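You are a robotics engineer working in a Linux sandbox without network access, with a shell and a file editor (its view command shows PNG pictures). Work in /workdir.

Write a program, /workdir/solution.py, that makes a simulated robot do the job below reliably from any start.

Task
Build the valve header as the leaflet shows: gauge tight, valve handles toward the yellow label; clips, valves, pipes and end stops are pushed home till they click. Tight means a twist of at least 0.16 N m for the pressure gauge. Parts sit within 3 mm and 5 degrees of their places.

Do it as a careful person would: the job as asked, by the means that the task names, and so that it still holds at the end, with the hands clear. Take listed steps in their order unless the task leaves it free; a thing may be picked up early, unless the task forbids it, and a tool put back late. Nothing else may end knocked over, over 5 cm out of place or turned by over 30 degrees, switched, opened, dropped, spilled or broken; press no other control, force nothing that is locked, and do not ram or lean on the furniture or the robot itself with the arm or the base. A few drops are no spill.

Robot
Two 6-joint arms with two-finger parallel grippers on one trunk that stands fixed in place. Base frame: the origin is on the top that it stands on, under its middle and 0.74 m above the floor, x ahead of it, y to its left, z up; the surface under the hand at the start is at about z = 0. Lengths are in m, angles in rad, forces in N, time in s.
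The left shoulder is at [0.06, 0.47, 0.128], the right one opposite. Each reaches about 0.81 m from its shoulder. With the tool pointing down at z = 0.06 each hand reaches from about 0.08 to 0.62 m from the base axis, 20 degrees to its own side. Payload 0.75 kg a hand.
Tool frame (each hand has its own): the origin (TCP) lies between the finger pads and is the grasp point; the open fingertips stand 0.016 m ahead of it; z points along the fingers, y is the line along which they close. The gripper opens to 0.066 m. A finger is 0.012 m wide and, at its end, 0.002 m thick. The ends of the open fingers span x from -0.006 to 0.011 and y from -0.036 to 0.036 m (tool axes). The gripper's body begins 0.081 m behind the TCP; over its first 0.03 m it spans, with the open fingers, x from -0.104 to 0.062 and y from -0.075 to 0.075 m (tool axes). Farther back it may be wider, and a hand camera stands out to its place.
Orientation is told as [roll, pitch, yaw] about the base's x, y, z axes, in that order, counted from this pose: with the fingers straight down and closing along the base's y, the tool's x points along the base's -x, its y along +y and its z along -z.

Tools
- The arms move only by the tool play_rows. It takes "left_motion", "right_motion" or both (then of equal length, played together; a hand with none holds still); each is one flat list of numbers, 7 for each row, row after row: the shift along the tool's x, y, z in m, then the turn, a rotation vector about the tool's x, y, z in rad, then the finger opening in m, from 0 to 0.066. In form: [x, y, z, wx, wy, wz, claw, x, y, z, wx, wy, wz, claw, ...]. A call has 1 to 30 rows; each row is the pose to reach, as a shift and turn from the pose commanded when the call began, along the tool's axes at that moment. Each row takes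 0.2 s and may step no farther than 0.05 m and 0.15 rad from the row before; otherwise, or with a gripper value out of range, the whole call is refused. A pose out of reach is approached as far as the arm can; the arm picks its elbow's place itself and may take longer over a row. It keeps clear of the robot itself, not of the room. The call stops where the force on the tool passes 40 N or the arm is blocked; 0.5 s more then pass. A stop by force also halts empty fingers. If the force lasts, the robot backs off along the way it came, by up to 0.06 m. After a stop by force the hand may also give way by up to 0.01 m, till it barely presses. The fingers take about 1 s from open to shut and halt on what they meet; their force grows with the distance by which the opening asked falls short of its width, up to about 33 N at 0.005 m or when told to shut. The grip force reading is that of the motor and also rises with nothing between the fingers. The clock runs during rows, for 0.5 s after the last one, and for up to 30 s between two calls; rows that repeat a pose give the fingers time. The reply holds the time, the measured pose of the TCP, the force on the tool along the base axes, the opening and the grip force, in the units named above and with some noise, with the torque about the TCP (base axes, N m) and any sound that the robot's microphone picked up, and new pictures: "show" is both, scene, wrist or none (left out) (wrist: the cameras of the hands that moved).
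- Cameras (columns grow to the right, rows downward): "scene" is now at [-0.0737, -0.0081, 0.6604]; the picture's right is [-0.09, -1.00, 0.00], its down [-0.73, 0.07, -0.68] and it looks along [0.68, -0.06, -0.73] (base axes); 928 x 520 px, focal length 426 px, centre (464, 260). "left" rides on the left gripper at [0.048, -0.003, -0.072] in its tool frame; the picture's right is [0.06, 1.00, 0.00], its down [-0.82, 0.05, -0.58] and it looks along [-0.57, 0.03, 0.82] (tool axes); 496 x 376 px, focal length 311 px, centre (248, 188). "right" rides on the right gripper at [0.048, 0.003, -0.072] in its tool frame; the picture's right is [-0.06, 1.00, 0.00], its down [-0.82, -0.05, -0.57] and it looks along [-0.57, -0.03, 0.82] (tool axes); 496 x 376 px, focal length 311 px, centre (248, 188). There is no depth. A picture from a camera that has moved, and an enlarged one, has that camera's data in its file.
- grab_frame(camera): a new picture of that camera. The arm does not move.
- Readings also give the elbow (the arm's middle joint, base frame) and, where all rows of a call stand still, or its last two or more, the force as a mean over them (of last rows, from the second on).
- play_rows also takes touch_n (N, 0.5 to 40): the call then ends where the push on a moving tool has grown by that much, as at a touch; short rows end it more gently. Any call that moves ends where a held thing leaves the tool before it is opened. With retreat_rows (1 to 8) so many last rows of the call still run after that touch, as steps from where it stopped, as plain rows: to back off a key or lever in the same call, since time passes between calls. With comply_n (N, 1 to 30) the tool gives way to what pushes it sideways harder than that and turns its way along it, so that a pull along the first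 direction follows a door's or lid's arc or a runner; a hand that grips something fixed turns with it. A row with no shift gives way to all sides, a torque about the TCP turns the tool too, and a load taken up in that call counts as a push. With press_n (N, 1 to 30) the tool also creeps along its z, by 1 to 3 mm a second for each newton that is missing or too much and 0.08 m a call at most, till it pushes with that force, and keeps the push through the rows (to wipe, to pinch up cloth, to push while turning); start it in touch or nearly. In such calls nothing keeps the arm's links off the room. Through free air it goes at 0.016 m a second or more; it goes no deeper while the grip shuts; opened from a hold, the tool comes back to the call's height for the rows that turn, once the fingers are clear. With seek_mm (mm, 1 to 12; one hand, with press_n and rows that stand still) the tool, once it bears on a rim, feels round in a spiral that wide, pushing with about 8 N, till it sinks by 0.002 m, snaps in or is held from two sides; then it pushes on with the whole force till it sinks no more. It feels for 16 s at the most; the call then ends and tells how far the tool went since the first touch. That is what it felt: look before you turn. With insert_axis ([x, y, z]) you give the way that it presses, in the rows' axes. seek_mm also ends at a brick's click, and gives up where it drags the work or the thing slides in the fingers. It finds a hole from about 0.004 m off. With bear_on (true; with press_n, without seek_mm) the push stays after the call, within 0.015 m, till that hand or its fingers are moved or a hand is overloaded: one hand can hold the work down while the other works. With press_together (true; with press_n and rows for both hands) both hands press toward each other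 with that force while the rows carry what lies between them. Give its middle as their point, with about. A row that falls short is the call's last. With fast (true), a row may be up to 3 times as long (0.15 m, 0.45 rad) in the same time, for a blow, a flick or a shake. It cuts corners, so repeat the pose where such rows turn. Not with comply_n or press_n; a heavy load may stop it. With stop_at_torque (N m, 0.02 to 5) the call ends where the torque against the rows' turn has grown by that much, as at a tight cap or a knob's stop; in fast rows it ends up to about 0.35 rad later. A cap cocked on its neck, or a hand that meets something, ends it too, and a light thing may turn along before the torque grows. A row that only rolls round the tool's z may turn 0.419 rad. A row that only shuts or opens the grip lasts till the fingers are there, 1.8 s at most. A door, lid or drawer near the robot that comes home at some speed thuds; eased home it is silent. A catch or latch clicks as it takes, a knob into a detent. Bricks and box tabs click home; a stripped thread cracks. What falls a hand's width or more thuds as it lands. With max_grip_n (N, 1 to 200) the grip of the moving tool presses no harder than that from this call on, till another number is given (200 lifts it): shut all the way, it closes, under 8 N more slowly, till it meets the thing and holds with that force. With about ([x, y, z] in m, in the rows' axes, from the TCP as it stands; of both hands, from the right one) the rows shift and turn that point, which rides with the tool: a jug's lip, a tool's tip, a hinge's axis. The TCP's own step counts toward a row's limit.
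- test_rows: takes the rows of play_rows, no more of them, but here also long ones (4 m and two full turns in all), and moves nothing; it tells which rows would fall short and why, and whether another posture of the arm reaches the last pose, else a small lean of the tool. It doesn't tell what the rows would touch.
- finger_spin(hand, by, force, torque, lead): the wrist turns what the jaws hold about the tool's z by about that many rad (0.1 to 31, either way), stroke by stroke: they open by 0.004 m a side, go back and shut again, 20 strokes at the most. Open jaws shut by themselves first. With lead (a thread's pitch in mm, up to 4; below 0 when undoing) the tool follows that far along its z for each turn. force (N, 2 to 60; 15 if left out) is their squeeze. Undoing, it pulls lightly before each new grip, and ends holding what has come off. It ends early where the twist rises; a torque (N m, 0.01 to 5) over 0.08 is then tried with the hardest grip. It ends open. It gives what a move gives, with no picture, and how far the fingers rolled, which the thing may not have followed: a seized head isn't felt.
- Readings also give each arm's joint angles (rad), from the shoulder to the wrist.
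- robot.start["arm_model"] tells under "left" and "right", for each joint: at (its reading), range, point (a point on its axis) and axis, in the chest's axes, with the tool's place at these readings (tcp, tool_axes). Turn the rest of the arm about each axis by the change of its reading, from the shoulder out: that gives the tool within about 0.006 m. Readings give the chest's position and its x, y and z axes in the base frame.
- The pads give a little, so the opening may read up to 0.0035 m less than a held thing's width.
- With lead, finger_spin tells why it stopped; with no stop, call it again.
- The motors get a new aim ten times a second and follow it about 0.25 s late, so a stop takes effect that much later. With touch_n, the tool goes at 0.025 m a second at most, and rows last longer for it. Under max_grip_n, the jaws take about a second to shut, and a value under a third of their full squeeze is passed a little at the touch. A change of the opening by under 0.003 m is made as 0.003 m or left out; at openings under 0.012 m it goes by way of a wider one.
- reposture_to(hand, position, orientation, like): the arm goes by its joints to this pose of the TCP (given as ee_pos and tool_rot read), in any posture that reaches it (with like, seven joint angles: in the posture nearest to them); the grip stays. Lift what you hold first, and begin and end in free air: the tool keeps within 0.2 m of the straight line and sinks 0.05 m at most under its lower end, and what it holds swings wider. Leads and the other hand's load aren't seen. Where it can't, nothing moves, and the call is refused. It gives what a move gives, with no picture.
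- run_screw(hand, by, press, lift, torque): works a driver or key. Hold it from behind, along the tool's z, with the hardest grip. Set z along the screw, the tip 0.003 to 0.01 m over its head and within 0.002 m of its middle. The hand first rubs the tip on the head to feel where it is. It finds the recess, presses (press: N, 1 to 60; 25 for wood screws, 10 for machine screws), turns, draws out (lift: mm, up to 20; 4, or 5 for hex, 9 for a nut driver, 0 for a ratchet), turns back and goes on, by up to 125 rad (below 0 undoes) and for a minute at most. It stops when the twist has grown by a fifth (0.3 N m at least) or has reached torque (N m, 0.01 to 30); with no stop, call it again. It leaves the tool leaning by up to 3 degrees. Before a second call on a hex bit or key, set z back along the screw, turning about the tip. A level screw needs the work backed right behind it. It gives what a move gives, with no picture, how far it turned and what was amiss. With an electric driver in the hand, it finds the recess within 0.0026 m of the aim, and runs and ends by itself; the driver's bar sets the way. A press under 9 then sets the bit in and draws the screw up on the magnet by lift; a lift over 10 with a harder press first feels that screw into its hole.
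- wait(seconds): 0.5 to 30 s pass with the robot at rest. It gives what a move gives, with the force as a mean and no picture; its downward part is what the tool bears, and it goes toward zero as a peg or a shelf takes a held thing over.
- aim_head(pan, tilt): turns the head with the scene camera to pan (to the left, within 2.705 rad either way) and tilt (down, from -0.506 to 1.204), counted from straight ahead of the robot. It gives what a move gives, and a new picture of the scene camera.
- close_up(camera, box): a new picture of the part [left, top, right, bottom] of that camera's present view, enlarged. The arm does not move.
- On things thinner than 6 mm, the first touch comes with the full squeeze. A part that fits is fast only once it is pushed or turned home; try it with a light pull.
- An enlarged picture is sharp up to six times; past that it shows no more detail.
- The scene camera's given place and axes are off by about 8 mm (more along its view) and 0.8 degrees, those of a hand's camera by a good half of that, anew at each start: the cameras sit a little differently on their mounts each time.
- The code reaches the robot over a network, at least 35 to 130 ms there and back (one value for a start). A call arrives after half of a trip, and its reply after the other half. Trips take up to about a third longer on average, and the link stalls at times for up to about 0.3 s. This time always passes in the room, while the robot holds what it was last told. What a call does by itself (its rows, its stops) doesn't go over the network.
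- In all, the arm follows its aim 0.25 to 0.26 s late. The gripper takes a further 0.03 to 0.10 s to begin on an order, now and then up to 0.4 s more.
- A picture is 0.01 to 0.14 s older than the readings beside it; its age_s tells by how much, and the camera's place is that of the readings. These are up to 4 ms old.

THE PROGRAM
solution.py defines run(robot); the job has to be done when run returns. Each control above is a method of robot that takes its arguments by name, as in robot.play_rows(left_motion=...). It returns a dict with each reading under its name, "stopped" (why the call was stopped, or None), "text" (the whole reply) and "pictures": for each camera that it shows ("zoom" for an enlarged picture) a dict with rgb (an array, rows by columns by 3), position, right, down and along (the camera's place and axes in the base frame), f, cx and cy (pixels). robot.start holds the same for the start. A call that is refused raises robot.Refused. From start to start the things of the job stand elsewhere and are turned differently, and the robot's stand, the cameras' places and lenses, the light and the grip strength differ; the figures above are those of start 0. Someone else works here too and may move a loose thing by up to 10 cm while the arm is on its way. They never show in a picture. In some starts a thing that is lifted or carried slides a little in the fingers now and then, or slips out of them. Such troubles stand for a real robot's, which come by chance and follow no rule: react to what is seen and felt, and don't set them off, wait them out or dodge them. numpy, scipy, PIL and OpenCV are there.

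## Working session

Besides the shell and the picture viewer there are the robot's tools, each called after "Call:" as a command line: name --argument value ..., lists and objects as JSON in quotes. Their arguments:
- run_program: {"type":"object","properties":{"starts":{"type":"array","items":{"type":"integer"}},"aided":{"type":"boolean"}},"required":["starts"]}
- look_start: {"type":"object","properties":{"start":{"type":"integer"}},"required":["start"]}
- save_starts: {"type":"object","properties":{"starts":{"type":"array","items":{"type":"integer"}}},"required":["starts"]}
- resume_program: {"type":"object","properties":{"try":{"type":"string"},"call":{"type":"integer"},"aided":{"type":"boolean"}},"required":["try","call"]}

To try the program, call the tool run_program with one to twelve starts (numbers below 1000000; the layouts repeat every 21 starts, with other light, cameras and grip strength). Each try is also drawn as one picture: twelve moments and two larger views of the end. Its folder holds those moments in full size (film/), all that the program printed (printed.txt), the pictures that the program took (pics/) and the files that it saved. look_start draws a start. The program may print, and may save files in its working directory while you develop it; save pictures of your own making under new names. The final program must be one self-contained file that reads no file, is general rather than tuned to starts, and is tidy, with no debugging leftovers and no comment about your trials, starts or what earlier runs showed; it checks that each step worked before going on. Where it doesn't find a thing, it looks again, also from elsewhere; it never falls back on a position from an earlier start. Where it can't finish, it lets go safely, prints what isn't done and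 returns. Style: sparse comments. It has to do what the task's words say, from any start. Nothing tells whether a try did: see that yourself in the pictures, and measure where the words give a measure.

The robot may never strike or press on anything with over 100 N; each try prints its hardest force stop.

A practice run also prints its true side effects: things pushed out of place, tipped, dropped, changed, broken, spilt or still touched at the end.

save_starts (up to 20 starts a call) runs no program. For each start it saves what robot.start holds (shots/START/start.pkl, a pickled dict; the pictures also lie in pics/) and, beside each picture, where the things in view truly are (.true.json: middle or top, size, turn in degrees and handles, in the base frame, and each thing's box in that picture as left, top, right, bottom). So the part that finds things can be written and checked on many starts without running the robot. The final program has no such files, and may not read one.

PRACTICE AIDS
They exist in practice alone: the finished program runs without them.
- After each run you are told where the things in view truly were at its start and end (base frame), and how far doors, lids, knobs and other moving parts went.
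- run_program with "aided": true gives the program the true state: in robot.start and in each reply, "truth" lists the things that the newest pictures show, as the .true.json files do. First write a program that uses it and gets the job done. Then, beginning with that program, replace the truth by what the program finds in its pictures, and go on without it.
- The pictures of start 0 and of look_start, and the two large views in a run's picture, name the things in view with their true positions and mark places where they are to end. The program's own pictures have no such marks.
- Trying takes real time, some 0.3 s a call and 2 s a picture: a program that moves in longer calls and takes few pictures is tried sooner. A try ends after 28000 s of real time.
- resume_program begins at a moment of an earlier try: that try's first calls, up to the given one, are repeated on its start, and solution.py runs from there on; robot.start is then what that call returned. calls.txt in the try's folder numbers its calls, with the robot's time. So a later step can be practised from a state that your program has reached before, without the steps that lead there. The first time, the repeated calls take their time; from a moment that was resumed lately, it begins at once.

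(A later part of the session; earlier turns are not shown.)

```bash
cd /workdir; cat src/g_plan.py src/h_eyes.py
```

```text
# ---------------------------------------------------------------- grips and plans

PAD = np.array([3., 0, 7])
BACK, SPARE = 55., 12.
REGRIP = 6.


class Grips:
    """Tool poses in a part's axes, as kinds by twins, with their widths and costs; firm ones will do to fit it."""

    def __init__(self, part):
        rows = []
        for centre, across, width, cost, firm in self.pinches(part):
            base = frame(-Z if abs(across[2]) < .9 else X, np.cross(across, -Z if abs(across[2]) < .9 else X))
            for pitch in np.arange(-180, 180, 7.5 if part.kind == 'valve' else 11.25):
                for flip in (0, PI)[:1 if part.round and abs(across[2]) < .9 else 2]:
                    R = base @ rot(pitch * DEG * Y) @ rot(flip * Z)
                    rows.append((pose(centre - R @ PAD, R), width, cost, firm))
        T, self.width, self.cost, self.firm = (np.array(a) for a in zip(*rows))
        free = np.ones(len(T), bool)
        for back in (0, 8, 18, 32):
            P = hand_points(T @ pose(-back * Z), np.minimum(self.width + SPARE, OPEN))
            free &= (part.shape.distance(P.reshape(-1, 3)).min(0).reshape(len(T), -1) - HAND[:, 4] - WARY[:len(HAND)] / 2).min(1) > .3
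        faces = np.array([(x, s, 15 - b, .1 * b + 1.3) for b in (-2, 2, 6, 12, 20, 30) for s in (-1, 1)
                          for x in np.linspace(-3.5 - .36 * b, 9.5 + .25 * b, 5)])
        P = np.tile(faces[:, :3], (len(T), 1, 1))
        P[..., 1] *= self.width[:, None] / 2 + faces[:, 3]
        P = P @ np.swapaxes(T[:, :3, :3], 1, 2) + T[:, None, :3, 3]
        free &= part.shape.distance(P.reshape(-1, 3)).min(0).reshape(len(T), -1).min(1) > 0
        self.width, self.cost, self.firm = self.width[free], self.cost[free], self.firm[free]
        self.T = part.twins @ T[free, None]

    @staticmethod
    def pinches(part):
        p = lambda *v: np.array(v, float)
        if part.kind == 'header':
            yield from ((p(0, y, 1), X, 25.4, 0, True) for y in (-5,))
            yield from ((p(0, -23, 27.5), heading(a * DEG), 15.8, 3, True) for a in range(0, 180, 15))
        elif part.kind == 'clip':
            yield p(0, 0, 12), X, 45, 0, True
            yield from ((p(0, 0, 15), heading(a * DEG), 20, 1.5, False) for a in (90,))
        elif part.kind == 'gauge':
            yield p(.8, 0, 45), Y, 50, 0, True
            yield p(.8, 0, 50), X, 22.5, 0, True
            yield from ((p(.8, 0, 45), rot(a * DEG * X) @ Y, 50, 1, False) for a in (-40, -20, 20, 40))
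        elif part.kind == 'valve':
            yield from ((p(0, 0, 31) + 6.6 * heading(a), heading(a), 37.3, 0, True) for a in (16.3 * DEG, 0))
            yield p(0, 0, 38), Y, 23, .5, True
            yield p(0, 0, 31), Z, 62, 4, False
        elif part.kind == 'pipe':
            yield from ((p(0, 0, z), Y, 16, cost, True) for z, cost in ((55, 0), (70, .3)))
        else:
            yield p(0, 0, 12.5), Y, 24, 0, True
            yield p(0, 0, 11), Z, 22, 2, False


def clearance(obstacles, P, radii, reach=25.):
    """Least gap between balls (poses by balls by 3) and the obstacles or the table, for each pose."""
    least = np.minimum(P[..., 2] - radii, reach)
    lo, hi = obstacles.hulls().min(1), obstacles.hulls().max(1)
    flat, r = P.reshape(-1, 3), np.broadcast_to(radii, P.shape[:-1]).ravel()
    least = least.ravel()
    pad = (r + reach)[:, None]
    upper, lower = flat + pad, flat - pad
    for k in np.flatnonzero((lo < upper.max(0)).all(1) & (hi > lower.min(0)).all(1)):
        i = np.flatnonzero(upper[:, 1] > lo[k, 1])
        i = i[(lower[i] < hi[k]).all(1) & (upper[i] > lo[k]).all(1)]
        if len(i):
            least[i] = np.minimum(least[i], obstacles.only([k]).distance(flat[i])[0] - r[i])
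    return least.reshape(P.shape[:-1]).min(-1)


def lift_of(part):
    return {'header': 36., 'pipe': 28., 'valve': 28.}.get(part.kind, 22.)


class Planner:
    """Finds the grips, and the places to put a part down between them, that bring it to a goal."""

    def __init__(self, bench, hands, part, goals, extra=(), avoid=()):
        self.bench, self.hands, self.part, self.avoid = bench, hands, part, avoid
        self.obstacles = bench.shape(part)
        self.grips = part.grips = getattr(part, 'grips', None) or Grips(part)
        self.goals, self.extra = goals, list(extra)
        self.finish = np.min([self.table(T, True) for T in goals], 0) + np.where(self.grips.firm, 0, np.inf)
        self.places = None

    def rate(self, hand, tools, widths, exact, level=0., first=False):
        """Cost of holding the part, and of coming and going, with each of these tool poses."""
        cost = np.full(len(tools), np.inf)
        i = np.flatnonzero(tools[:, 2, 2] < .3)
        poses = np.array([tools[i], tools[i] @ pose(-BACK * Z), pose(lift_of(self.part) * Z) @ tools[i]])
        q, room = hand.solve(poses)
        room = np.where(np.abs(q - q[0]).max((0, 2)) < 1, room.min(0), -1)
        if self.part.weight > HEAVY:
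            room = np.minimum(room, (LOADED_REACH + 80 * first - stretch(hand.side, tools[i, :3, 3])) / 250)
            room = np.minimum(room, q[::2, :, 2].min(0) - BENT + .3 * first)
        keep = np.flatnonzero(room > 0)
        opening = np.minimum(widths[i[keep]] + SPARE, OPEN)
        gaps = (hand_points(poses[0, keep], opening)[..., 2] - (RADII + WARY)[:len(HAND)]).min(1, initial=99) - level
        keep, opening, gaps = keep[gaps > 0], opening[gaps > 0], gaps[gaps > 0]
        if exact and len(keep):
            path = np.array([q[0, keep] + s * (q[n, keep] - q[0, keep]) for n, s in ((1, 0), (1, .2), (1, .5), (1, 1), (2, 1))])
            gaps = clearance(self.obstacles, hand.points(path, opening), RADII + WARY, 6).min(0)
        i, room, lean = i[keep], room[keep], np.arccos(-tools[i[keep], 2, 2])
        cost[i] = np.where(gaps > 0, 2 * ramp(gaps, 3, 0) + 3 * ramp(room, .3, 0) ** 2 + .7 * lean ** 2, np.inf)
        return cost

    def costs(self, hand, T, exact, first=False):
        g = self.grips
        level = 0 if exact else apply(T, self.part.skin)[:, 2].min()
        return self.rate(hand, (T @ g.T).reshape(-1, 4, 4), np.repeat(g.width, g.T.shape[1]), exact, level, first).reshape(g.T.shape[:2])

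    def table(self, T, exact):
        return np.array([self.costs(hand, T, exact).min(1) for hand in self.hands])

    def free_places(self):
        bench, part = self.bench, self.part
        tall = self.obstacles.only(self.obstacles.hulls()[..., 2].max(1) > BOARD_TOP + 3)
        spots = np.array([(x, y, 0.) for x in np.arange(300, 601, 20) for y in np.arange(-480, 481, 20)])
        spots[:, 2] = [bench.ground(p) for p in spots]
        margin = min(part.radius, 40) + 22
        level = [all(bench.ground(p + margin * heading(a)) == p[2] for a in np.arange(8) * PI / 4) for p in spots]
        space = tall.distance(spots + 12 * Z).min(0)
        merit = np.where(level & (space > margin - 5) & (spots[:, 2] <= BOARD_TOP), np.minimum(space, 75), -np.inf)
        merit -= ramp(np.hypot(spots[:, 0] - 60, np.abs(spots[:, 1]) - 470), 480, 720) * 25
        if part.T is not None:
            merit -= np.linalg.norm(spots - part.centre(), axis=1) / 40
        out = list(self.extra)
        for _ in range(7):
            best = spots[merit.argmax()]
            if merit.max() == -np.inf:
                break
            merit[np.linalg.norm(spots - best, axis=1) < 110] = -np.inf
            for rest in part.lying(15 if part.kind in ('valve', 'header') else 30):
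                T = shifted(rest, best)
                P = apply(T, part.skin[::3])
                if self.stays(rest) and tall.distance(P).min() > 8 and not bench.straddles(part, T):
                    out.append(T)
        return out

    def stays(self, rest):
        upright = rest[2, 2] > .9
        return {'header': upright, 'pipe': False}.get(self.part.kind, True)

    def survey_places(self):
        if self.places is None:
            self.places = self.free_places()
            self.exact = np.zeros(len(self.places), bool)
            self.tables = np.array([self.table(T, False) for T in self.places]).reshape(-1, *self.finish.shape)
            rolls = [self.part.round and abs(T[2, 2]) < .5 or self.part.kind in ('valve', 'gauge') and T[2, 2] > .9 for T in self.places]
            self.toll = REGRIP + 1.5 * np.array(rolls)

    def onward(self):
        """The cost from each place on, and from each grip on."""
        held = self.finish + self.grips.cost
        lying = np.full(len(self.places), np.inf)
        for _ in range(3 * bool(self.places)):
            lying = (self.tables + held).min((1, 2)) + self.toll
            held = np.minimum(self.finish, (self.tables + lying[:, None, None]).min(0)) + self.grips.cost
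        return lying, held

    def confirmed(self, place, lying, held):
        """Checks the places of the best plan from this place on for obstacles; true if all had been checked."""
        for _ in range(4):
            if not self.exact[place]:
                self.tables[place], self.exact[place] = self.table(self.places[place], True), True
                return False
            h, c = np.unravel_index((self.tables[place] + held).argmin(), held.shape)
            via = self.tables[:, h, c] + lying
            if self.finish[h, c] <= via.min():
                break
            place = via.argmin()
        return True

    def pick(self):
        """The hand, the tool's pose in the part's axes and the width for the next grip."""
        g, part = self.grips, self.part
        first = np.array([self.costs(hand, part.T, True, True) for hand in self.hands])
        for side, T in self.avoid:
            D = np.linalg.norm((part.T @ g.T - T)[..., :3, :3], axis=(-1, -2))
            first[[hand.side for hand in self.hands].index(side)] += 2.5 * np.exp(-(D / .5) ** 2)
        held = self.finish + g.cost
        if (first.min(2) + held).min() > REGRIP + 1:
            self.survey_places()
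            while self.places:
                lying, held = self.onward()
                h, c = np.unravel_index((first.min(2) + held).argmin(), held.shape)
                via = self.tables[:, h, c] + lying
                if self.finish[h, c] <= via.min() or self.confirmed(via.argmin(), lying, held):
                    break
        total = first + held[..., None]
        h, c, t = np.unravel_index(total.argmin(), total.shape)
        self.total = total.min()
        if not np.isfinite(self.total):
            raise Trouble(f'no grip brings the {part.name} to its place')
        return self.hands[h], g.T[c, t], g.width[c], g.firm[c]

    def put(self, hand, firm):
        """Where to take the held part, and whether that is a goal."""
        def best(T, exact):
            poses = T @ self.part.twins
            level = 0 if exact else apply(T, self.part.skin)[:, 2].min()
            cost = self.rate(hand, poses @ hand.grip, np.full(len(poses), hand.width), exact, level)
            cost += .1 * np.abs(hand.solve(poses @ hand.grip)[0] - hand.q).max(1)
            return cost.min(), poses[cost.argmin()]

        cost, goal = min((best(T, True) for T in self.goals), key=lambda b: b[0])
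        cost += 0 if firm else np.inf
        if cost > REGRIP + 2:
            self.survey_places()
            found = [best(T, False) for T in self.places]
            checked = set()
            while self.places:
                lying, held = self.onward()
                via = np.array([c for c, _ in found]) + lying
                i = int(via.argmin())
                if not via[i] < cost:
                    break
                if i not in checked:
                    found[i] = best(self.places[i], True)
                    checked.add(i)
                elif self.confirmed(i, lying, held):
                    return found[i][1], False
        if not np.isfinite(cost):
            raise Trouble(f'no way on with the {self.part.name} as it is held')
        return goal, True


def route(hand, goal, obstacles, opening):
    """Joint angles along a free way to the goal, arched as high as it needs to be."""
    def gaps(path):
        least = clearance(obstacles, hand.points(path, opening), RADII + WARY)
        if hand.held is None:
            return least
        T = hand.pose(path) @ inv(hand.grip)
        P = hand.held.skin[::3] @ np.swapaxes(T[:, :3, :3], 1, 2) + T[:, None, :3, 3]
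        return np.minimum(least, clearance(obstacles, P, 1.))

    def spaced(corners, step):
        fine = np.concatenate([np.linspace(a, b, 40, endpoint=False) for a, b in zip(corners, corners[1:])] + [corners[-1:]])
        P = hand.points(fine, opening)[:, [0, len(HAND) - 4, len(HAND) - 1]]
        way = np.r_[0, np.cumsum(np.linalg.norm(np.diff(P, axis=0), axis=-1).max(1) + 1e-6)]
        at = np.linspace(0, way[-1], int(way[-1] / step) + 2)
        return np.array([np.interp(at, way, joint) for joint in fine.T]).T, np.minimum(at, way[-1] - at)

    def raised(q, by):
        for inward in (0, .3, .7, 1.2):
            T = hand.pose(q)
            up, room = hand.solve(shifted(T, by * (Z + inward * unit((shoulder(hand.side) - T[:3, 3]) * [1, 1, 0]))))
            if room > 0 and np.abs(up - q).max() < 1.2 and up[2] > (BENT if hand.load > HEAVY else min(q[2] - .05, .8)):
                return up
        return q - np.array([0, by / 500, 0, 0, 0, 0])

    start = hand.q
    heights = [hand.pose(q)[2, 3] for q in (start, goal)]
    ways = [[start, goal]]
    for top in np.arange(min(heights) + 30, 380, 35):
        a, b = (raised(q, max(top - z, 15)) for q, z in zip((start, goal), heights))
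        ways += [[start, a, b, goal], [start, a, (a + b) / 2 - [0, .25, 0, 0, 0, 0], b, goal]]
    for _ in range(40):
        a, b = (raised(q, RNG.uniform(20, 200)) for q in (start, goal))
        ways.append([start, a, np.clip((a + b) / 2 + RNG.normal(size=6) * [.3, .25, .25, .5, .4, .8], LOW + .45 * np.eye(6)[2], HIGH), b, goal])
    ends = np.minimum(gaps(np.array([start, goal])).min(), 6) - 3
    best = -np.inf, None
    for corners in ways:
        path, far = spaced(corners, 12)
        margin = (gaps(path) - np.minimum(ends + far / 5, 16)).min()
        best = max(best, (margin, corners), key=lambda b: b[0])
        if margin > 0:
            break
    if best[0] < -8:
        raise Trouble('no free way')
    path, _ = spaced(best[1], 8)
    at, i = [], 0
    while i < len(path) - 1:
        i += int(np.clip(1 + min(i, len(path) - 1 - i) / 2.5, 1, 5 if hand.held is None else 4))
        at.append(min(i, len(path) - 1))
    return path[at]


# ---------------------------------------------------------------- looking

def park_pose(side):
    return pose([350, -540 * side, 270], DOWN)


class Eyes:
    """Keeps the bench and the hands' true poses up to date from pictures."""

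    def __init__(self, robot, bench, hands):
        self.robot, self.bench, self.hands = robot, bench, hands
        self.gain, self.fix = 1., np.eye(4)

    def arms(self):
        return join([hand.shape() for hand in self.hands])

    def scene(self, around, radius):
        view = View(enlarge(self.robot, 'scene', self.wide.T, self.wide, around, radius, 6), self.gain)
        view.T = self.fix @ view.told
        return view

    def tiles(self):
        return [self.scene(np.array([450., y, 20]), 165) for y in (230, -230)]

    def find_bench(self):
        """Finds the mount and what stands about, and by them how the scene camera sits."""
        bench = self.bench
        for pan, tilt in ((0, .85), (0, .8), (.08, .9), (-.08, .85)):
            picture = self.robot.aim_head(pan=pan, tilt=tilt)['pictures']['scene']
            self.wide, self.fix = View(picture), np.eye(4)
            self.gain = white_balance(self.scene(MIDDLE, 120).raw)
            self.wide, tiles = View(picture, self.gain), self.tiles()
            score, T = Search(self.wide, Bench(), Part('mount', MOUNT, (0, 0, 16), (Z,))).find()
            if T is not None:
                T = pose([T[0, 3], T[1, 3], BOARD_TOP], frame(Z, T[:3, 0] * np.sign(T[0, 0])))
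                fit = Fit([self.wide], BOARD + MOUNT, T, leeway(8, 1.5))
                fit = Fit(tiles, BOARD + MOUNT, fit.T, leeway(3, .3))
                if fit.score > .25:
                    break
        else:
            raise Trouble('the mount is not to be seen')
        bench.board = bench.mount = pose([*fit.T[:2, 3], BOARD_TOP], frame(Z, fit.T[:3, 0]))
        self.fix = bench.board @ inv(fit.T)
        for view in tiles + [self.wide]:
            view.T = self.fix @ view.told
        stands = [Fit([self.wide], LEAFLET, pose([x, y, 0]), leeway([12, 12, .5], [.1, .1, 3]), tries=200)
                  for x in (165, 195) for y in range(-120, 181, 25)]
        bench.clutter = [LEAFLET.at(max(stands, key=lambda f: f.score).T)]
        score, T = Search(self.wide, bench, Part('tray', TRAY, (0, 0, 13), (Z,))).find()
        if score > .25:
            bench.clutter.append(TRAY.at(T))
        self.survey(tiles)

    def spot(self, view, part, hidden, T=None):
        """Looks for a part in a view, first where it is thought to be."""
        search = Search(view, self.bench, part, hidden, None if T is None else part.centre(T))
        found = (0., None) if T is None else search.polish(T, 3)
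        if found[0] < .75:
            found = max(found, search.find(), key=lambda f: f[0])
        return found

    def note(self, part, T, eye):
        part.T = T if part.kind == 'pipe' and T[2, 2] > .9 else self.bench.settled(part, T, part.centre(T) - eye)

    def in_holder(self, part):
        return self.bench.board @ pose([HOLDER_X[part.colour], 235, 0])

    def survey(self, tiles=None):
        """Looks for all loose parts with the scene camera."""
        tiles, hidden = tiles or self.tiles(), self.arms()
        loose = [p for p in self.bench.parts if not p.home and all(hand.held is not p for hand in self.hands)]
        lost = []
        for part in loose:
            T = self.in_holder(part) if part.T is None and part.kind == 'pipe' else part.T
            if T is None:
                lost.append(part)
                continue
            view = min(tiles, key=lambda v: norm(v.project(part.centre(T)) - v.size / 2))
            score, T = Search(view, self.bench, part, hidden).polish(T)
            if score < FOUND:
                part.T = None
                lost.append(part)
            elif part.T is None:
                part.T = T
        for part in lost:
            found = sorted((self.spot(view, part, hidden) for view in tiles), key=lambda f: -f[0])
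            for score, T in found:
                if score > .2 and self.inspect(part, T):
                    break

    def inspect(self, part, T):
        """A close look with the scene camera at where a part may be."""
        view = self.scene(part.centre(T), part.radius + 25)
        search = Search(view, self.bench, part, self.arms(), part.centre(T))
        score, T = max(search.polish(T, 3), search.find(), key=lambda f: f[0])
        if score > FOUND:
            self.note(part, T, view.eye)
        return score > FOUND

    def carried(self, hand):
        shape = finger_shape(hand.width).at(hand.pose())
        return shape + (hand.held and hand.held.shape.at(hand.pose() @ inv(hand.grip)))

    def locate(self, hand, view=None, without=None):
        """Corrects the hand's pose by what its camera shows of the bench."""
        view = view or hand.view()
        T, S = hand.pose(), hand.leeway()
        view.T = T @ hand.lens
        world = self.bench.shape(hand.held, without).near(T[:3, 3], 450)
        rough = np.abs(S[:3]).max() > 4
        fits = [Fit([view], world, np.eye(4), S, self.carried(hand), T[:3, 3], tries=1200 if rough else 400) for _ in range(1 + 2 * rough)]
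        fit = max(fits, key=lambda f: f.score)
        if fit.score > .2 and fit.count > 40:
            hand.correct(inv(fit.T) @ T, 4 * fit.cov + np.diag([.3] * 3 + [.1 * DEG] * 3) ** 2)
            view.T = hand.pose() @ hand.lens
        return view

    def calibrate(self, hand, shots):
        """From pictures with joint angles and openings: how the camera sits on the hand, then the arm's errors."""
        hand.gain = white_balance(np.concatenate([picture['rgb'] for picture, _, _ in shots]))
        views = [View(picture, hand.gain) for picture, _, _ in shots]
        T, S = np.eye(4), leeway(4, .3)
        for view, (_, _, width) in zip(views, shots):
            view.T = lens(hand.side)
            fit = Fit([view], finger_shape(width, False), T, S)
            if fit.score > .25:
                T, S = fit.T, np.linalg.cholesky(2 * fit.cov)
        hand.lens, hand.wide = inv(T) @ lens(hand.side), views[0]
        now = hand.q, hand.width
        for view, (_, hand.q, hand.width) in zip(views, shots):
            self.locate(hand, view)
        hand.q, hand.width = now

    def refit_grip(self, hand, views, T, wide=1.):
        """The held part's pose in views in which the tool is at T."""
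        part = hand.held
        S = leeway(np.array([2.5, .6, 2.5]) * wide, np.array([2.5, 7, 2.5]) * wide, T)
        pinch = apply(hand.grip, PAD)
        others = finger_shape(hand.width).at(T) + GRIPPER.at(T) + self.bench.shape(part).near(T[:3, 3], 120)
        return Fit(views, part.shape, T @ inv(hand.grip), S, others, pinch)

    def check_grip(self, hand):
        part = hand.held
        view = hand.view(part.centre(hand.pose() @ inv(hand.grip)), part.radius + 8)
        T = hand.pose()
        fit = self.refit_grip(hand, [view], T)
        if fit.score < .35:
            fit = max([fit] + [self.refit_grip(hand, [view], T, wide) for wide in (2, 3.5)], key=lambda f: f.score)
        if fit.score > .25:
            hand.grip = inv(fit.T) @ T
        return fit.score

    def register(self, view, target, about, S, hidden):
        """Moves a view's camera so that the view agrees with the target."""
        fit = Fit([view], target, np.eye(4), S, hidden, about, tries=250)
        if fit.score > .2:
            view.T = inv(fit.T) @ view.T
        return fit.score > .2

    def held_pose(self, hand, spot, reach):
        """The held part's pose against what lies within reach of a spot, seen from the hand and from the head."""
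        part = hand.held
        near, far = hand.view(spot + 6 * Z, reach), self.scene(spot + 15 * Z, reach + 20)
        target = self.bench.shape(part).near(spot, reach + 30)
        target = target.only(target.stuff != WOOD)
        self.register(near, target, spot, leeway(1.2, .3), self.carried(hand))
        seen = self.register(far, target, spot, leeway(1.5, .1), self.carried(hand) + self.arms())
        T = near.T @ inv(hand.lens)
        fit = self.refit_grip(hand, [near, far][:1 + seen], T, .6)
        if fit.score < .3:
            fit = max([fit] + [self.refit_grip(hand, [near, far][:1 + seen], T, wide) for wide in (1.5, 3)], key=lambda f: f.score)
        hand.grip = inv(fit.T) @ T
        return fit.T, fit.score
```

```bash
cd /workdir; cat src/i_job.py dev/tail.py dev/x.py dev/sub.py dev/L
```

```text
# ---------------------------------------------------------------- the job

ORDER = ['header', 'first clip', 'second clip', 'gauge', 'blue valve', 'white valve', 'red valve',
         'red pipe', 'white pipe', 'blue pipe', 'red stop', 'white stop', 'blue stop']
SEAT = {'header': 43.5, 'clip': 43., 'gauge': 14., 'valve': 16., 'pipe': 46., 'stop': 69.}
DEPTH = {'header': 28., 'clip': 13., 'gauge': 11., 'valve': 17., 'pipe': 16., 'stop': 16.}


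class Job:
    def __init__(self, robot):
        self.robot, self.bench = robot, Bench()
        self.hands = [Hand(robot, side) for side in (LEFT, RIGHT)]
        self.eyes = Eyes(robot, self.bench, self.hands)

    def other(self, hand):
        return self.hands[hand is self.hands[0]]

    def travel(self, hand, T, opening=None):
        q, room = hand.solve(T)
        if room < -.05:
            raise Trouble('out of reach')
        obstacles = self.bench.shape(hand.held) + self.other(hand).shape()
        hand.follow(route(hand, q, obstacles, hand.width if opening is None else opening), opening)

    def park(self, hand):
        if norm(hand.pose()[:3, 3] - park_pose(hand.side)[:3, 3]) > 60:
            self.travel(hand, park_pose(hand.side))

    def prepare(self):
        for hand in self.hands:
            hand.rest_at(inverse(hand.side, park_pose(hand.side))[0])
        self.eyes.find_bench()
        middle = self.bench.mount[:3, 3]
        for hand in self.hands:
            shots, s = [], hand.side
            for at, lean, yaw, opening in (((-60, -120, 200), (0, 0), 0, OPEN), ((-10, -40, 170), (.1, .5), .9, 44),
                                           ((0, -130, 150), (.4, .4), -.3, 28)):
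                R = frame([lean[0], lean[1] * s, -1], -heading(yaw * s))
                self.travel(hand, pose(middle + np.array(at) * [1, s, 1], R), opening)
                shots.append((self.robot.grab_frame(camera=hand.name)['pictures'][hand.name], hand.q, hand.width))
            self.eyes.calibrate(hand, shots)
            self.park(hand)

    def goals(self, part):
        bench = self.bench
        if part.kind == 'header':
            return [bench.mount @ pose(SEAT['header'] * Z)]
        if part.kind == 'clip':
            places = [bench.mount @ pose([0, y, SEAT['clip']]) for y in (-SADDLE_Y, SADDLE_Y)]
            return [T for T in places if not any(p.kind == 'clip' and p.home and norm((p.T - T)[:3, 3]) < 20 for p in bench.parts)]
        header = bench['header'].T
        if part.kind == 'gauge':
            return [header @ pose([0, STUD_Y, SEAT['gauge']], rot(a * DEG * Z)) for a in range(0, 360, 15)]
        kinds = ['valve', 'pipe', 'stop']
        return [header @ pose([0, SPIGOT_Y[part.colour], sum(SEAT[k] for k in kinds[:kinds.index(part.kind) + 1])])]

    def planner(self, part):
        goals = self.goals(part)
        return Planner(self.bench, self.hands, part, goals, [goals[0] @ FLIP] * (part.kind == 'header'))

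    def pick(self, part):
        """Takes the part; tells with which hand and whether the grip will do to fit it."""
        eyes = self.eyes
        hand, G, width, firm = self.planner(part).pick()
        self.park(self.other(hand))
        opening = min(width + SPARE, OPEN)
        self.travel(hand, part.T @ G @ pose(-BACK * Z), opening)
        for back in (BACK, 22):
            if back < BACK:
                hand.slide(part.T @ G @ pose(-back * Z), 15)
            eyes.locate(hand)
            view = hand.view(part.centre(), part.radius + 12)
            score, T = eyes.spot(view, part, eyes.carried(hand), part.T)
            if score < .25 or unlike(part, T, part.T) > 1:
                raise Trouble(f'the {part.name} is not as it was')
            part.T = max(T @ part.twins, key=lambda A: np.trace(A[:3, :3].T @ part.T[:3, :3]))
        hand.slide(part.T @ G, 8)
        hand.settle(part.T @ G, PAD, 1.2, 2)
        hand.jaws(0)
        if abs(hand.width + 1.5 - width) > 4:
            raise Trouble(f'the grip on the {part.name} missed')
        hand.held, hand.grip = part, inv(part.T) @ hand.pose()
        hand.grip = hand.grip @ pose((inv(hand.grip) @ G)[1, 3] * Y)
        if part.weight > HEAVY:
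            self.draw_near(hand)
        hand.load = part.weight
        hand.lift(lift_of(part))
        eyes.check_grip(hand)
        return hand, firm

    def draw_near(self, hand):
        """Slides a heavy part toward the shoulder, as far as is free: the stretched arm cannot lift it."""
        part, T = hand.held, hand.pose()
        near = self.bench.shape(part)
        near = near.only(near.hulls()[..., 2].max(1) > self.bench.ground(part.centre()) + 2)
        best, skin = T, apply(part.T, part.skin[::2])
        for a in np.arange(0, 2 * PI, PI / 12):
            for far in range(5, 80, 5):
                to = shifted(T, far * heading(a))
                if stretch(hand.side, to[:3, 3]) > stretch(hand.side, T[:3, 3]) - .6 * far:
                    break
                q = hand.solve(to)[0]
                if near.distance(skin + far * heading(a)).min() < 7 or clearance(near, hand.points(q[None], hand.width), RADII + WARY)[0] < 0:
                    break
                best = min(best, to, key=lambda A: max(stretch(hand.side, A[:3, 3]), LOADED_REACH) + .1 * norm((A - T)[:3, 3]))
        if best is not T:
            hand.slide(best, 6)
            part.T = hand.pose() @ inv(hand.grip)

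    def release(self, hand):
        part = hand.held
        part.T = hand.pose() @ inv(hand.grip)
        hand.load = 0.
        hand.jaws(min(hand.width + SPARE + 1.5, OPEN))
        hand.held = None
        hand.slide(hand.pose() @ pose(-BACK * Z), 12)

    def put_down(self, hand, T):
        part = hand.held
        self.travel(hand, shifted(T, lift_of(part) * Z) @ hand.grip)
        self.eyes.locate(hand)
        self.eyes.check_grip(hand)
        hand.slide(shifted(T, 5 * Z) @ hand.grip, 10)
        hand.slide(shifted(T, -1 * Z) @ hand.grip, 2)
        self.release(hand)

    def align(self, hand, goal, height, reach=35, within=.4):
        """Brings the held part to a height over its goal; returns the tool's pose for the goal."""
        part = hand.held
        want = shifted(goal, height * Z)
        for _ in range(5):
            T, score = self.eyes.held_pose(hand, want[:3, 3], reach)
            if part.round:
                want = pose(want[:3, 3], frame(want[:3, 2], T[:3, 0]))
            v, w = gap(T, want)
            tool = want @ inv(T) @ hand.pose()
            if norm(v[:2]) < within and abs(v[2]) < 2 and norm(w) < 1.5 * DEG:
                break
            if norm(w) > 1.2 * DEG or norm(v) > 3:
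                hand.slide(tool, 5)
            hand.settle(tool, apply(inv(hand.grip), np.zeros(3)), .35)
        return shifted(tool, -height * Z)

    def fit_part(self, hand, goal):
        part = hand.held
        depth = DEPTH[part.kind]
        self.travel(hand, shifted(goal, (depth + 14) * Z) @ hand.grip)
        self.eyes.locate(hand)
        self.eyes.check_grip(hand)
        hand.slide(shifted(goal, (depth + 4) * Z) @ hand.grip, 6)
        tool = self.align(hand, goal, depth + 4, 150 if part.kind == 'header' else 35)
        self.seat(hand, tool, goal)

    def seat(self, hand, tool, goal):
        part = hand.held
        hand.heard = ''
        hand.slide(tool, 2, learn=False)
        q = hand.solve(tool)[0]
        for force in (5, 10, 15, 20, 25, 30):
            if 'click' in hand.heard or hand.bear(q, force):
                break
        hand.bear(hand.q, 0)
        self.release(hand)
        part.T, part.home = goal, True

    def install(self, part):
        for _ in range(5):
            hand, firm = self.pick(part)
            T, final = self.planner(part).put(hand, firm)
            if final:
                return self.fit_part(hand, T)
            self.put_down(hand, T)


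# ======== DEV
import pickle, time, os, traceback, json
np.set_printoptions(precision=1,suppress=True,linewidth=200)
LOGF=open('log.txt','w'); T00=time.time()
def log(*a): print(f'[{PX.n}]',*a,file=LOGF,flush=True)
class Proxy:
    n=0; truth=None; clock=0
    def bind(s,r,n0): s.r=r; s.start=r.start; s.Refused=r.Refused; s.n=n0; s.n0=n0; s.wait_t=0
    def __getattr__(s,k):
        if k.startswith('__') or k=='r': raise AttributeError(k)
        def call(**kw):
            t=time.time(); rep=getattr(s.r,k)(**kw); s.n+=1; s.wait_t+=time.time()-t
            s.clock=rep.get('clock',s.clock)
            if rep.get('truth'): s.truth=rep['truth']
            odd=[l for l in rep['text'].splitlines() if any(w in l.lower() for w in ('sound','heard','click','thud','microph','left the','slid','reach')) and not l.startswith('stopped')]
            if odd or rep['stopped']: log('   !',k,rep['stopped'],odd)
            return rep
        return call
    def __reduce__(s): return (getpx,())
def getpx(): return PX
PX=Proxy()
def draw(view,items,others=None):
    im=np.ascontiguousarray((view.rgb[...,::-1]*255).astype(np.uint8))
    for i,sh in enumerate(items):
        e=Edges(view,sh,others,2000)
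        for u,b in zip(e.uv,e.border): cv2.circle(im,tuple((u*8).astype(int)),6,[(0,255,0),(255,0,255)][i%2] if b else (0,160,255),-1,cv2.LINE_AA,3)
    return im
def tru(part):
    th=PX.truth or []
    th=th['things'] if isinstance(th,dict) else th
    c=[t for t in th if part.kind in t['name'] and (part.colour or '') in t['name'] and 'mount' not in t['name'] and 'board' not in t['name']]
    c=sorted(c,key=lambda t:-t['centre'][2])[:1]
    return ' '.join(f"true{np.array(t['centre'])*1e3} {t['yaw']} {t['tilt']}" for t in c)
def wrap(cls,name,after=None,before=None):
    f=getattr(cls,name)
    def g(*a,**k):
        b=before(*a,**k) if before else None
        r=f(*a,**k)
        if after: after(r,b,*a,**k)
        return r
    setattr(cls,name,g)
def D(A,B): v,w=gap(A,B); return f'{v}{w/DEG}'
LAST=[]
wrap(Fit,'__init__',lambda r,b,s,*a,**k:(LAST.append(s),LAST.__delitem__(slice(0,-8))))
def snap(tag,fit):
    for i,v in enumerate(fit.views): cv2.imwrite(f'o{PX.n:04d}_{tag}{i}.jpg',draw(v,[fit.shape.at(fit.T)],fit.others))
wrap(Eyes,'locate',lambda r,b,s,h,*a,**k:(log('  locate',h.name,'%.2f n%d'%(LAST[-1].score,LAST[-1].count),D(b,h.pose())),snap('loc',LAST[-1])),lambda s,h,*a,**k:h.pose())
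wrap(Eyes,'calibrate',lambda r,b,s,h,*a:log('lens',h.name,D(lens(h.side),h.lens),h.error[:6]/DEG,h.error[6:9]))
def _spot(r,b,s,view,part,hidden,T=None):
    if T is not None:
        log('  spot',part.name,'%.2f'%r[0],r[1] is not None and D(T,r[1]))
        if r[1] is not None: cv2.imwrite(f'o{PX.n:04d}_spot.jpg',draw(view,[part.shape.at(r[1])],hidden))
wrap(Eyes,'spot',_spot)
wrap(Eyes,'check_grip',lambda r,b,s,h,*a:(log('  grip %.2f w%.1f'%(r,h.width),D(inv(b),inv(h.grip)),tru(h.held)),snap('grip',LAST[-1])),lambda s,h,*a:h.grip)
wrap(Eyes,'register',lambda r,b,s,v,t,about,*a:(log('    reg %.2f'%LAST[-1].score,(LAST[-1].S@LAST[-1].x)[:3]),snap('reg%d'%(v.size[0]>600),LAST[-1])))
wrap(Eyes,'held_pose',lambda r,b,s,h,spot,*a:(log('  held %.2f'%r[1],'off',r[0][:3,3]-spot,'tilt',r[0][:2,2]/DEG,'yaw %.1f'%(np.arctan2(r[0][1,0],r[0][0,0])/DEG),'dgrip',D(inv(b),inv(h.grip)),tru(h.held)),snap('held',LAST[-1])),lambda s,h,*a:h.grip)
wrap(Planner,'pick',lambda r,b,s:log('plan',s.part.name,r[0].name,'w',r[2],'firm',r[3],'cost %.1f'%s.total,'z',(s.part.T@r[1])[:3,2]*10,'at',s.part.centre(),'%.0fs'%(time.time()-b)),lambda s:time.time())
wrap(Planner,'put',lambda r,b,s,h,f:log(' put',r[1],r[0][:3,3],'z',(r[0]@h.grip)[:3,2]*10,'%.0fs'%(time.time()-b)),lambda *a:time.time())
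wrap(Hand,'settle',lambda r,b,s,*a:log('    settle',r,PX.n-b),lambda *a:PX.n)
wrap(Hand,'slide',lambda r,b,s,T,*a,**k:log('    slide',D(T,s.pose()),'F',s.force,'load %.1f'%s.load))
wrap(Hand,'jaws',lambda r,b,s,o,**k:log('    jaws',o,'-> %.1f'%s.width,s.reply[s.name+'_finger_force']))
SERVO=open('servo.pkl','wb')
wrap(Hand,'follow',lambda r,b,s,path,*a,**k:(pickle.dump(dict(side=s.side,q0=b[0],c0=b[1],path=np.array(path),cmd=inverse(s.side,s.aim)[0],q=s.q,load=s.load,trim=b[2],force=s.force,held=s.held and s.held.name),SERVO),SERVO.flush()),lambda s,*a,**k:(s.q,inverse(s.side,s.aim)[0],s.trim.copy()))
wrap(Hand,'bear',lambda r,b,s,q,f:log('    bear',f,D(s.pose(q),s.pose()),'F',s.force,r))
def _bench(r,b,s):
    log('mount',s.bench.mount[:3,3],'clutter',[c.c[0] for c in s.bench.clutter])
    for p in s.bench.parts: log(' ',p.name,p.T is not None and (p.centre(),p.T[:3,2]*10))
    cv2.imwrite('o0000_bench.jpg',draw(s.wide,[s.bench.shape()]))
wrap(Eyes,'find_bench',_bench)
def save(job,tag,extra=None):
    for v in [job.eyes.wide]+[h.wide for h in job.hands]: v.fields={}; v.stuff=v.rgb=v.smooth=v.raw=None
    for h in job.hands: h.reply={}
    pickle.dump((PX.n,todict(job),extra),open(f'state{PX.n}.pkl','wb')); log('SAVED',tag,PX.n,'t=%.0f real=%.0f robot=%.0f'%(PX.clock,time.time()-T00,PX.wait_t))
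CL={c.__name__:c for c in (Job,Eyes,Hand,Bench,Part,Shape,View,Grips)}
def todict(o,memo=None):
    memo={} if memo is None else memo
    if id(o) in memo: return memo[id(o)]
    if o is PX: return '<robot>'
    if type(o).__name__ in CL:
        d=memo[id(o)]={'__cls':type(o).__name__}
        d.update({k:todict(v,memo) for k,v in vars(o).items() if k not in ('grips','marks')}); return d
    if isinstance(o,list): l=memo[id(o)]=[]; l+=[todict(v,memo) for v in o]; return l
    return o
def fromdict(o,memo):
    if id(o) in memo: return memo[id(o)]
    if isinstance(o,str) and o=='<robot>': return PX
    if isinstance(o,dict) and '__cls' in o:
        x=memo[id(o)]=object.__new__(CL[o['__cls']]); x.marks=None
        vars(x).update({k:fromdict(v,memo) for k,v in o.items() if k!='__cls'}); return x
    if isinstance(o,list): l=memo[id(o)]=[]; l+=[fromdict(v,memo) for v in o]; return l
    return o
def load(robot,path):
    n,d,extra=pickle.load(open(path,'rb')); PX.bind(robot,n); job=fromdict(d,{})
    for p,new in zip(job.bench.parts,make_parts()):
        vars(p).update({k:v for k,v in vars(new).items() if k not in vars(p) or k in('shape','skin','rests','twins','middle','radius')})
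    return job,extra
def run(robot):
    PX.bind(robot,0)
    try: main(robot)
    except Exception: s=traceback.format_exc(); log(s); print(s[-600:])
    log('END t=%.0f real=%.0f robot=%.0f'%(PX.clock,time.time()-T00,PX.wait_t))
def main(robot):
    job,_=load(robot,'/workdir/runs/022_start2/state78.pkl')
    h=job.bench['header']; h.T=job.goals(h)[0]
    for n in ('first clip','white valve','white pipe','white stop'):
        job.install(job.bench[n]); save(job,n)
def sub(f,a,b,n=1):
    f=f if '/' in f else __import__('glob').glob('/workdir/src/'+f+'_*.py')[0]
    s=open(f).read(); assert a in s,(f,a); open(f,'w').write(s.replace(a,b) if n==0 else s.replace(a,b,n))
#!/bin/bash
grep -v '^ ' /workdir/runs/$1/log.txt | cut -c1-${W:-190} | tail -${2:-40}
```

```bash
cd /workdir; ls runs/025_start2 | head -80; ls view | head -40; cat runs/025_start2/printed.txt | tail -30; tail -5 runs/025_start2/calls.txt
```

```text
calls.txt
film
film.png
log.txt
o0081_loc0.jpg
o0082_spot.jpg
o0084_loc0.jpg
o0085_spot.jpg
o0089_grip0.jpg
o0091_loc0.jpg
o0092_grip0.jpg
o0095_held0.jpg
o0095_held1.jpg
o0095_reg00.jpg
o0095_reg10.jpg
o0102_held0.jpg
o0102_held1.jpg
o0102_reg00.jpg
o0102_reg10.jpg
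o0109_held0.jpg
o0109_held1.jpg
o0109_reg00.jpg
o0109_reg10.jpg
o0117_held0.jpg
o0117_held1.jpg
o0117_reg00.jpg
o0117_reg10.jpg
o0124_held0.jpg
o0124_held1.jpg
o0124_reg00.jpg
o0124_reg10.jpg
o0142_loc0.jpg
o0143_spot.jpg
o0145_loc0.jpg
o0146_spot.jpg
o0151_grip0.jpg
o0153_loc0.jpg
o0154_grip0.jpg
o0160_loc0.jpg
o0161_spot.jpg
o0163_loc0.jpg
o0164_spot.jpg
o0169_grip0.jpg
o0172_loc0.jpg
o0173_grip0.jpg
pics
printed.txt
servo.pkl
solution.py
state140.pkl
a.png
b.png
ster
    fit = Fit([view], target, np.eye(4), S, hidden, about, tries=250)
  File "solution.py", line 1741, in g
    r=f(*a,**k)
  File "solution.py", line 541, in __init__
    self.search(tries)
    ~~~~~~~~~~~^^^^^^^
  File "solution.py", line 558, in search
    seen = self.edges(130)
  File "solution.py", line 551, in edges
    found = [Edges(v, shape, self.others, most) for v in self.views]
             ~~~~~^^^^^^^^^^^^^^^^^^^^^^^^^^^^^
  File "solution.py", line 463, in __init__
    k, u, d = shape.outline(view.eye)
    ^^^^^^^
ValueError: not enough values to unpack (expected 3, got 0)

172 237.3 s grab_frame
173 237.6 s close_up
174 239.2 s play_rows
175 239.3 s close_up
176 239.4 s close_up
```

View /workdir/start0/pics/000_scene.png

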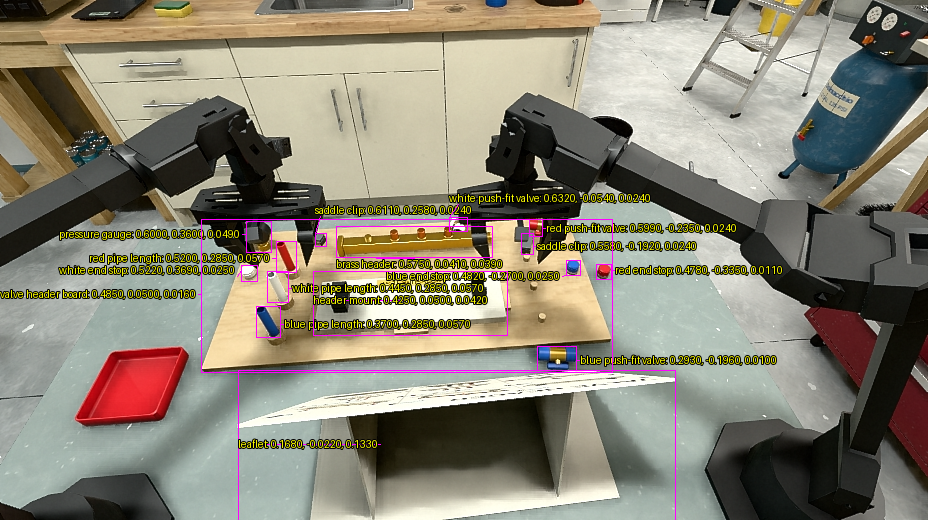

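```bash
cd /workdir; sed -n 1,400p runs/025_start2/log.txt | cut -c1-200 | grep -v '    reg' | head -120; ls runs; cat runs/025_start2/calls.txt | sed -n 125,145p
```

```text
[78] plan first clip right w 45 firm True cost 0.5 z [-2.6  3.  -9.2] at [ 503.  -213.8   26.3] 0s
[81]   locate right 0.30 n342 [1.1 0.5 1.1][ 0.3  0.  -0.2]
[82]   spot first clip 0.36 [ 0.4 -0.6 -0.1][0.2 0.2 0.6]
[83]     slide [-1.3  0.8 -1.2][ 0.   0.3 -0. ] F [-2.1 -0.9 -0.5] load 0.0
[84]   locate right 0.28 n224 [ 0.2 -1.  -0. ][ 0.1 -0.1  0. ]
[85]   spot first clip 0.65 [ 0.4 -0.1 -0.3][-0.4 -1.4 -0.1]
[86]     slide [ 0.8  0.8 -0.1][ 0.1 -0.3  0.1] F [ 0.9  1.  -1. ] load 0.0
[86]     settle [-0.8 -0.8  0.1] 0
[87]     jaws 0 -> 44.7 27.7
[88]     slide [-1.6 -0.4 -1.5][-0.   0.2 -0.2] F [-1.8 -0.1 -1.2] load 0.0
[89]   grip 0.48 w44.7 [ 0.9 -0.1  0.1][ 0.3  0.3 -0.1] true[ 495. -232.   44.] 131.0 0
[89]  put True [433.2 -57.7  57. ] z [ 0.1  3.8 -9.3] 0s
[91]   locate right 0.42 n272 [ 0.2 -0.4 -0.3][ 0.1 -0.  -0.3]
[92]   grip 0.50 w44.7 [-0.1 -0.1  0.2][ 0.5 -0.   0.2] true[425. -76.  93.] 90.0 0
[93]     slide [-0.6 -0.5  0.1][-0.1  0.2  0.1] F [-1.7 -2.6 -1.1] load 0.0
[95]   held 0.35 off [ 0.2 -1.2 -0.7] tilt [-0.2 -0. ] yaw -0.1 dgrip [ 0.   0.  -0.1][ 0.1 -0.   0. ] true[426. -76.  83.] 90.0 1
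[100]     settle [-1.3 -0.5  0. ] 5
[102]   held 0.37 off [ 1.7 -0.2 -0.7] tilt [-0.9 -0.7] yaw -0.2 dgrip [-0.  -0.   0.2][-0.   0.2 -0.1] true[426. -75.  83.] 90.0 1
[107]     settle [-0.5 -0.4  0.1] 5
[109]   held 0.37 off [ 0.6 -0.8 -0.2] tilt [-1. -1.] yaw -0.4 dgrip [-0.  -0.1  0. ][ 0.2 -0.   0.1] true[425. -76.  84.] 90.0 2
[110]     slide [ 0.1 -0.5  0.2][-0.1 -0.1  0. ] F [2.1 0.7 0. ] load 0.0
[115]     settle [-0.3  0.1  0.1] 5
[117]   held 0.37 off [ 0.5 -1.2 -0.6] tilt [-0.2  0.1] yaw -0.1 dgrip [-0.  0. -0.][-0.1 -0.  -0.1] true[425. -76.  83.] 90.0 1
[122]     settle [-1.1 -1.3 -0.4] 5
[124]   held 0.39 off [ 1.2  0.2 -0.2] tilt [-1.3 -1. ] yaw -0.1 dgrip [0.  0.1 0. ][-0.2  0.2 -0.1] true[426. -75.  84.] 90.0 1
[125]     slide [-1.7 -0.3  0.1][0.1 0.2 0.1] F [-6.  -4.2 -1.8] load 0.0
[130]     settle [-1.2 -0.6 -1.3] 5
[131]     slide [-0.2  2.9  9.3][ 0.9 -0.5  0. ] F [-3.8 -3.5  4.3] load 0.0
[132]     bear 5 [-0.2  3.   9.2][ 1.  -0.5 -0.1] F [-1.5 -1.9 14.6] None
[133]     bear 10 [-0.2  2.9  8.9][ 1.  -0.4 -0.1] F [ 1.6  2.1 21.6] None
[134]     bear 15 [0.3 2.8 7.9][ 0.9 -0.4 -0.3] F [-2.9 -2.5 26.1] None
[135]     bear 20 [-0.7 -0.4 -4.7][-0.4  0.5 -0.1] F [-1.9 -1.4 27.5] None
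[136]     bear 25 [-0.7 -0.4 -4.8][-0.4  0.5 -0.1] F [-0.9 -0.6 33.9] None
[137]     bear 30 [ -1.9  -2.  -15.5][-1.4  1.  -0. ] F [ 2.1  2.7 34.6] None
[138]     bear 0 [ 0.1 -0.1  0.3][-0.1 -0.1 -0.1] F [ 0.1 -1.9  0.1] None
[139]     jaws 57.4 -> 56.9 0.0
[140]     slide [1.1 0.4 1.9][ 0.  -0.1 -0.2] F [ 0.8  0.  -0.6] load 0.0
[140] SAVED first clip 140 t=182 real=91 robot=87
[140] plan white valve right w 62.0 firm False cost 10.9 z [ -0.1   0.2 -10. ] at [ 483.7 -152.2   26.1] 2s
[142]   locate right 0.46 n439 [ 0.9 -1.2  0.4][-0.1 -0.   0.1]
[143]   spot white valve 0.78 [ 0.1  0.  -0.6][ 1.1 -0.2 -0.5]
[144]     slide [-1.5 -0.6 -0.9][-0.2  0.3  0.1] F [-2.3 -2.4 -1.5] load 0.0
[145]   locate right 0.42 n434 [ 1.  -0.9 -0.5][-0.  -0.1  0. ]
[146]   spot white valve 0.70 [ 0.2  0.  -0.3][ 0.7 -0.4  0.5]
[147]     slide [-1.   1.1 -0.3][0.1 0.1 0.4] F [1.3 1.5 0.3] load 0.0
[148]     settle [ 0.2 -0.1  0.2] 1
[149]     jaws 0 -> 61.1 27.9
[150]     slide [ 0.5 -0.6 -0.8][-0.2  0.  -0.3] F [-0.2  0.4 -2.5] load 0.4
[151]   grip 0.42 w61.1 [ 0.5  0.2 -0.5][0.5 7.7 0. ] true[ 472. -170.   51.] 178.0 90
[151]  put False [ 586.2 -367.8   12. ] z [ 1.4 -0.7 -9.9] 2s
[153]   locate right 0.09 n16 [ 0.6 -1.4 -0.4][ 0.  -0.   0.1]
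[154]   grip 0.39 w61.1 [-0.1  0.1  0.2][-0.1  1.9 -0.1] true[ 590. -359.   37.] 144.0 92
[155]     slide [-0.6  1.8  1. ][ 0.1 -0.2  0.1] F [ 1.4  1.  -0.8] load 0.4
[156]     slide [0.5 1.7 5.1][ 0.1 -0.2  0.1] F [-12.2  -2.7  -0.1] load 0.4
[157]     jaws 66.0 -> 66.0 0.0
[158]     slide [ 2.1  0.3 -1.2][ 0.1 -0.2  0.1] F [7.7 2.7 1.8] load 0.0
[158] plan white valve right w 37.3 firm True cost 0.9 z [ 3.5  6.1 -7. ] at [ 600.5 -338.3   15.5] 0s
[160]   locate right 0.20 n278 [ 0.8 -0.1  0.3][-0.  -0.1  0.1]
[161]   spot white valve 0.56 [-1.  -4.  -4.4][-0.7 -0.8 -2.1]
[162]     slide [-2.3  0.8 -1. ][-0.   0.1  0.2] F [-6.   0.9  0.4] load 0.0
[163]   locate right 0.39 n295 [ 0.4 -0.5  0.6][-0.1  0.   0. ]
[164]   spot white valve 0.53 [ 0.   0.2 -0. ][-0.2 -0.4 -0. ]
[165]     slide [-1.2  0.1  0. ][0.  0.1 0.3] F [-4.4  0.2 -0.4] load 0.0
[166]     settle [ 0.4 -0.4  0.8] 1
[167]     jaws 0 -> 36.3 28.0
[168]     slide [ 1.5 -0.8  1.1][-0.   0.1 -0.5] F [ 2.1 -0.6 -2.7] load 0.4
[169]   grip 0.32 w36.3 [ 0.  -0.9  0.2][-0.   0.   0.6] true[ 593. -358.   39.] 147.0 90
[169]  put True [433.5  44.6 135.5] z [ 2.   6.8 -7.1] 0s
[172]   locate right 0.44 n244 [ 1.6  0.9 -0.8][ 0.2 -0.4  0.2]
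[173]   grip 0.32 w36.3 [ 0. -0.  0.][-0.1  0.   0. ] true[431.  30. 135.] -92.0 179
[174]     slide [-0.7 -0.4 -0.3][-0.1  0.2  0.1] F [ 1.3  1.7 -2.2] load 0.4
[176] Traceback (most recent call last):
  File "solution.py", line 1802, in run
    try: main(robot)
         ~~~~^^^^^^^
  File "solution.py", line 1809, in main
    job.install(job.bench[n]); save(job,n)
    ~~~~~~~~~~~^^^^^^^^^^^^^^
  File "solution.py", line 1700, in install
    return self.fit_part(hand, T)
           ~~~~~~~~~~~~~^^^^^^^^^
  File "solution.py", line 1680, in fit_part
    tool = self.align(hand, goal, depth + 4, 150 if part.kind == 'header' else 35)
  File "solution.py", line 1661, in align
    T, score = self.eyes.held_pose(hand, want[:3, 3], reach)
               ~~~~~~~~~~~~~~~~~~~^^^^^^^^^^^^^^^^^^^^^^^^^^
  File "solution.py", line 1741, in g
    r=f(*a,**k)
  File "solution.py", line 1520, in held_pose
    self.register(near, target, spot, leeway(1.2, .3), self.carried(hand))
    ~~~~~~~~~~~~~^^^^^^^^^^^^^^^^^^^^^^^^^^^^^^^^^^^^^^^^^^^^^^^^^^^^^^^^^
  File "solution.py", line 1741, in g
    r=f(*a,**k)
  File "solution.py", line 1509, in register
    fit = Fit([view], target, np.eye(4), S, hidden, about, tries=250)
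  File "solution.py", line 1741, in g
    r=f(*a,**k)
  File "solution.py", line 541, in __init__
    self.search(tries)
    ~~~~~~~~~~~^^^^^^^
  File "solution.py", line 558, in search
    seen = self.edges(130)
  File "solution.py", line 551, in edges
    found = [Edges(v, shape, self.others, most) for v in self.views]
             ~~~~~^^^^^^^^^^^^^^^^^^^^^^^^^^^^^
  File "solution.py", line 463, in __init__
    k, u, d = shape.outline(view.eye)
    ^^^^^^^
ValueError: not enough values to unpack (expected 3, got 0)

[176] END t=239 real=163 robot=149
002_start1
004_start0
005_start0
006_start1
006_start10
006_start11
006_start2
006_start21
006_start3
006_start4
006_start5
006_start6
006_start7
006_start8
006_start9
007_start0
008_start0
009_start0
010_start0
010_start21
011_start0
012_start13
012_start14
012_start15
012_start16
013_start0
013_start2
014_start2
015_start2
016_start2
017_start2
018_start2
019_start2
020_start2
021_start2
022_start2
023_start2
024_start2
025_start2
125 162.4 s play_rows
126 163.7 s play_rows
127 164.8 s play_rows
128 166.0 s play_rows
129 167.2 s play_rows
130 168.4 s play_rows
131 171.5 s play_rows
132 172.5 s play_rows
133 173.5 s play_rows
134 174.5 s play_rows
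135 175.5 s play_rows
136 176.4 s play_rows
137 177.9 s play_rows
138 179.1 s play_rows
139 180.3 s play_rows
140 182.3 s play_rows
141 188.8 s play_rows
142 188.8 s grab_frame
143 189.1 s close_up
144 190.8 s play_rows
145 190.9 s grab_frame
```

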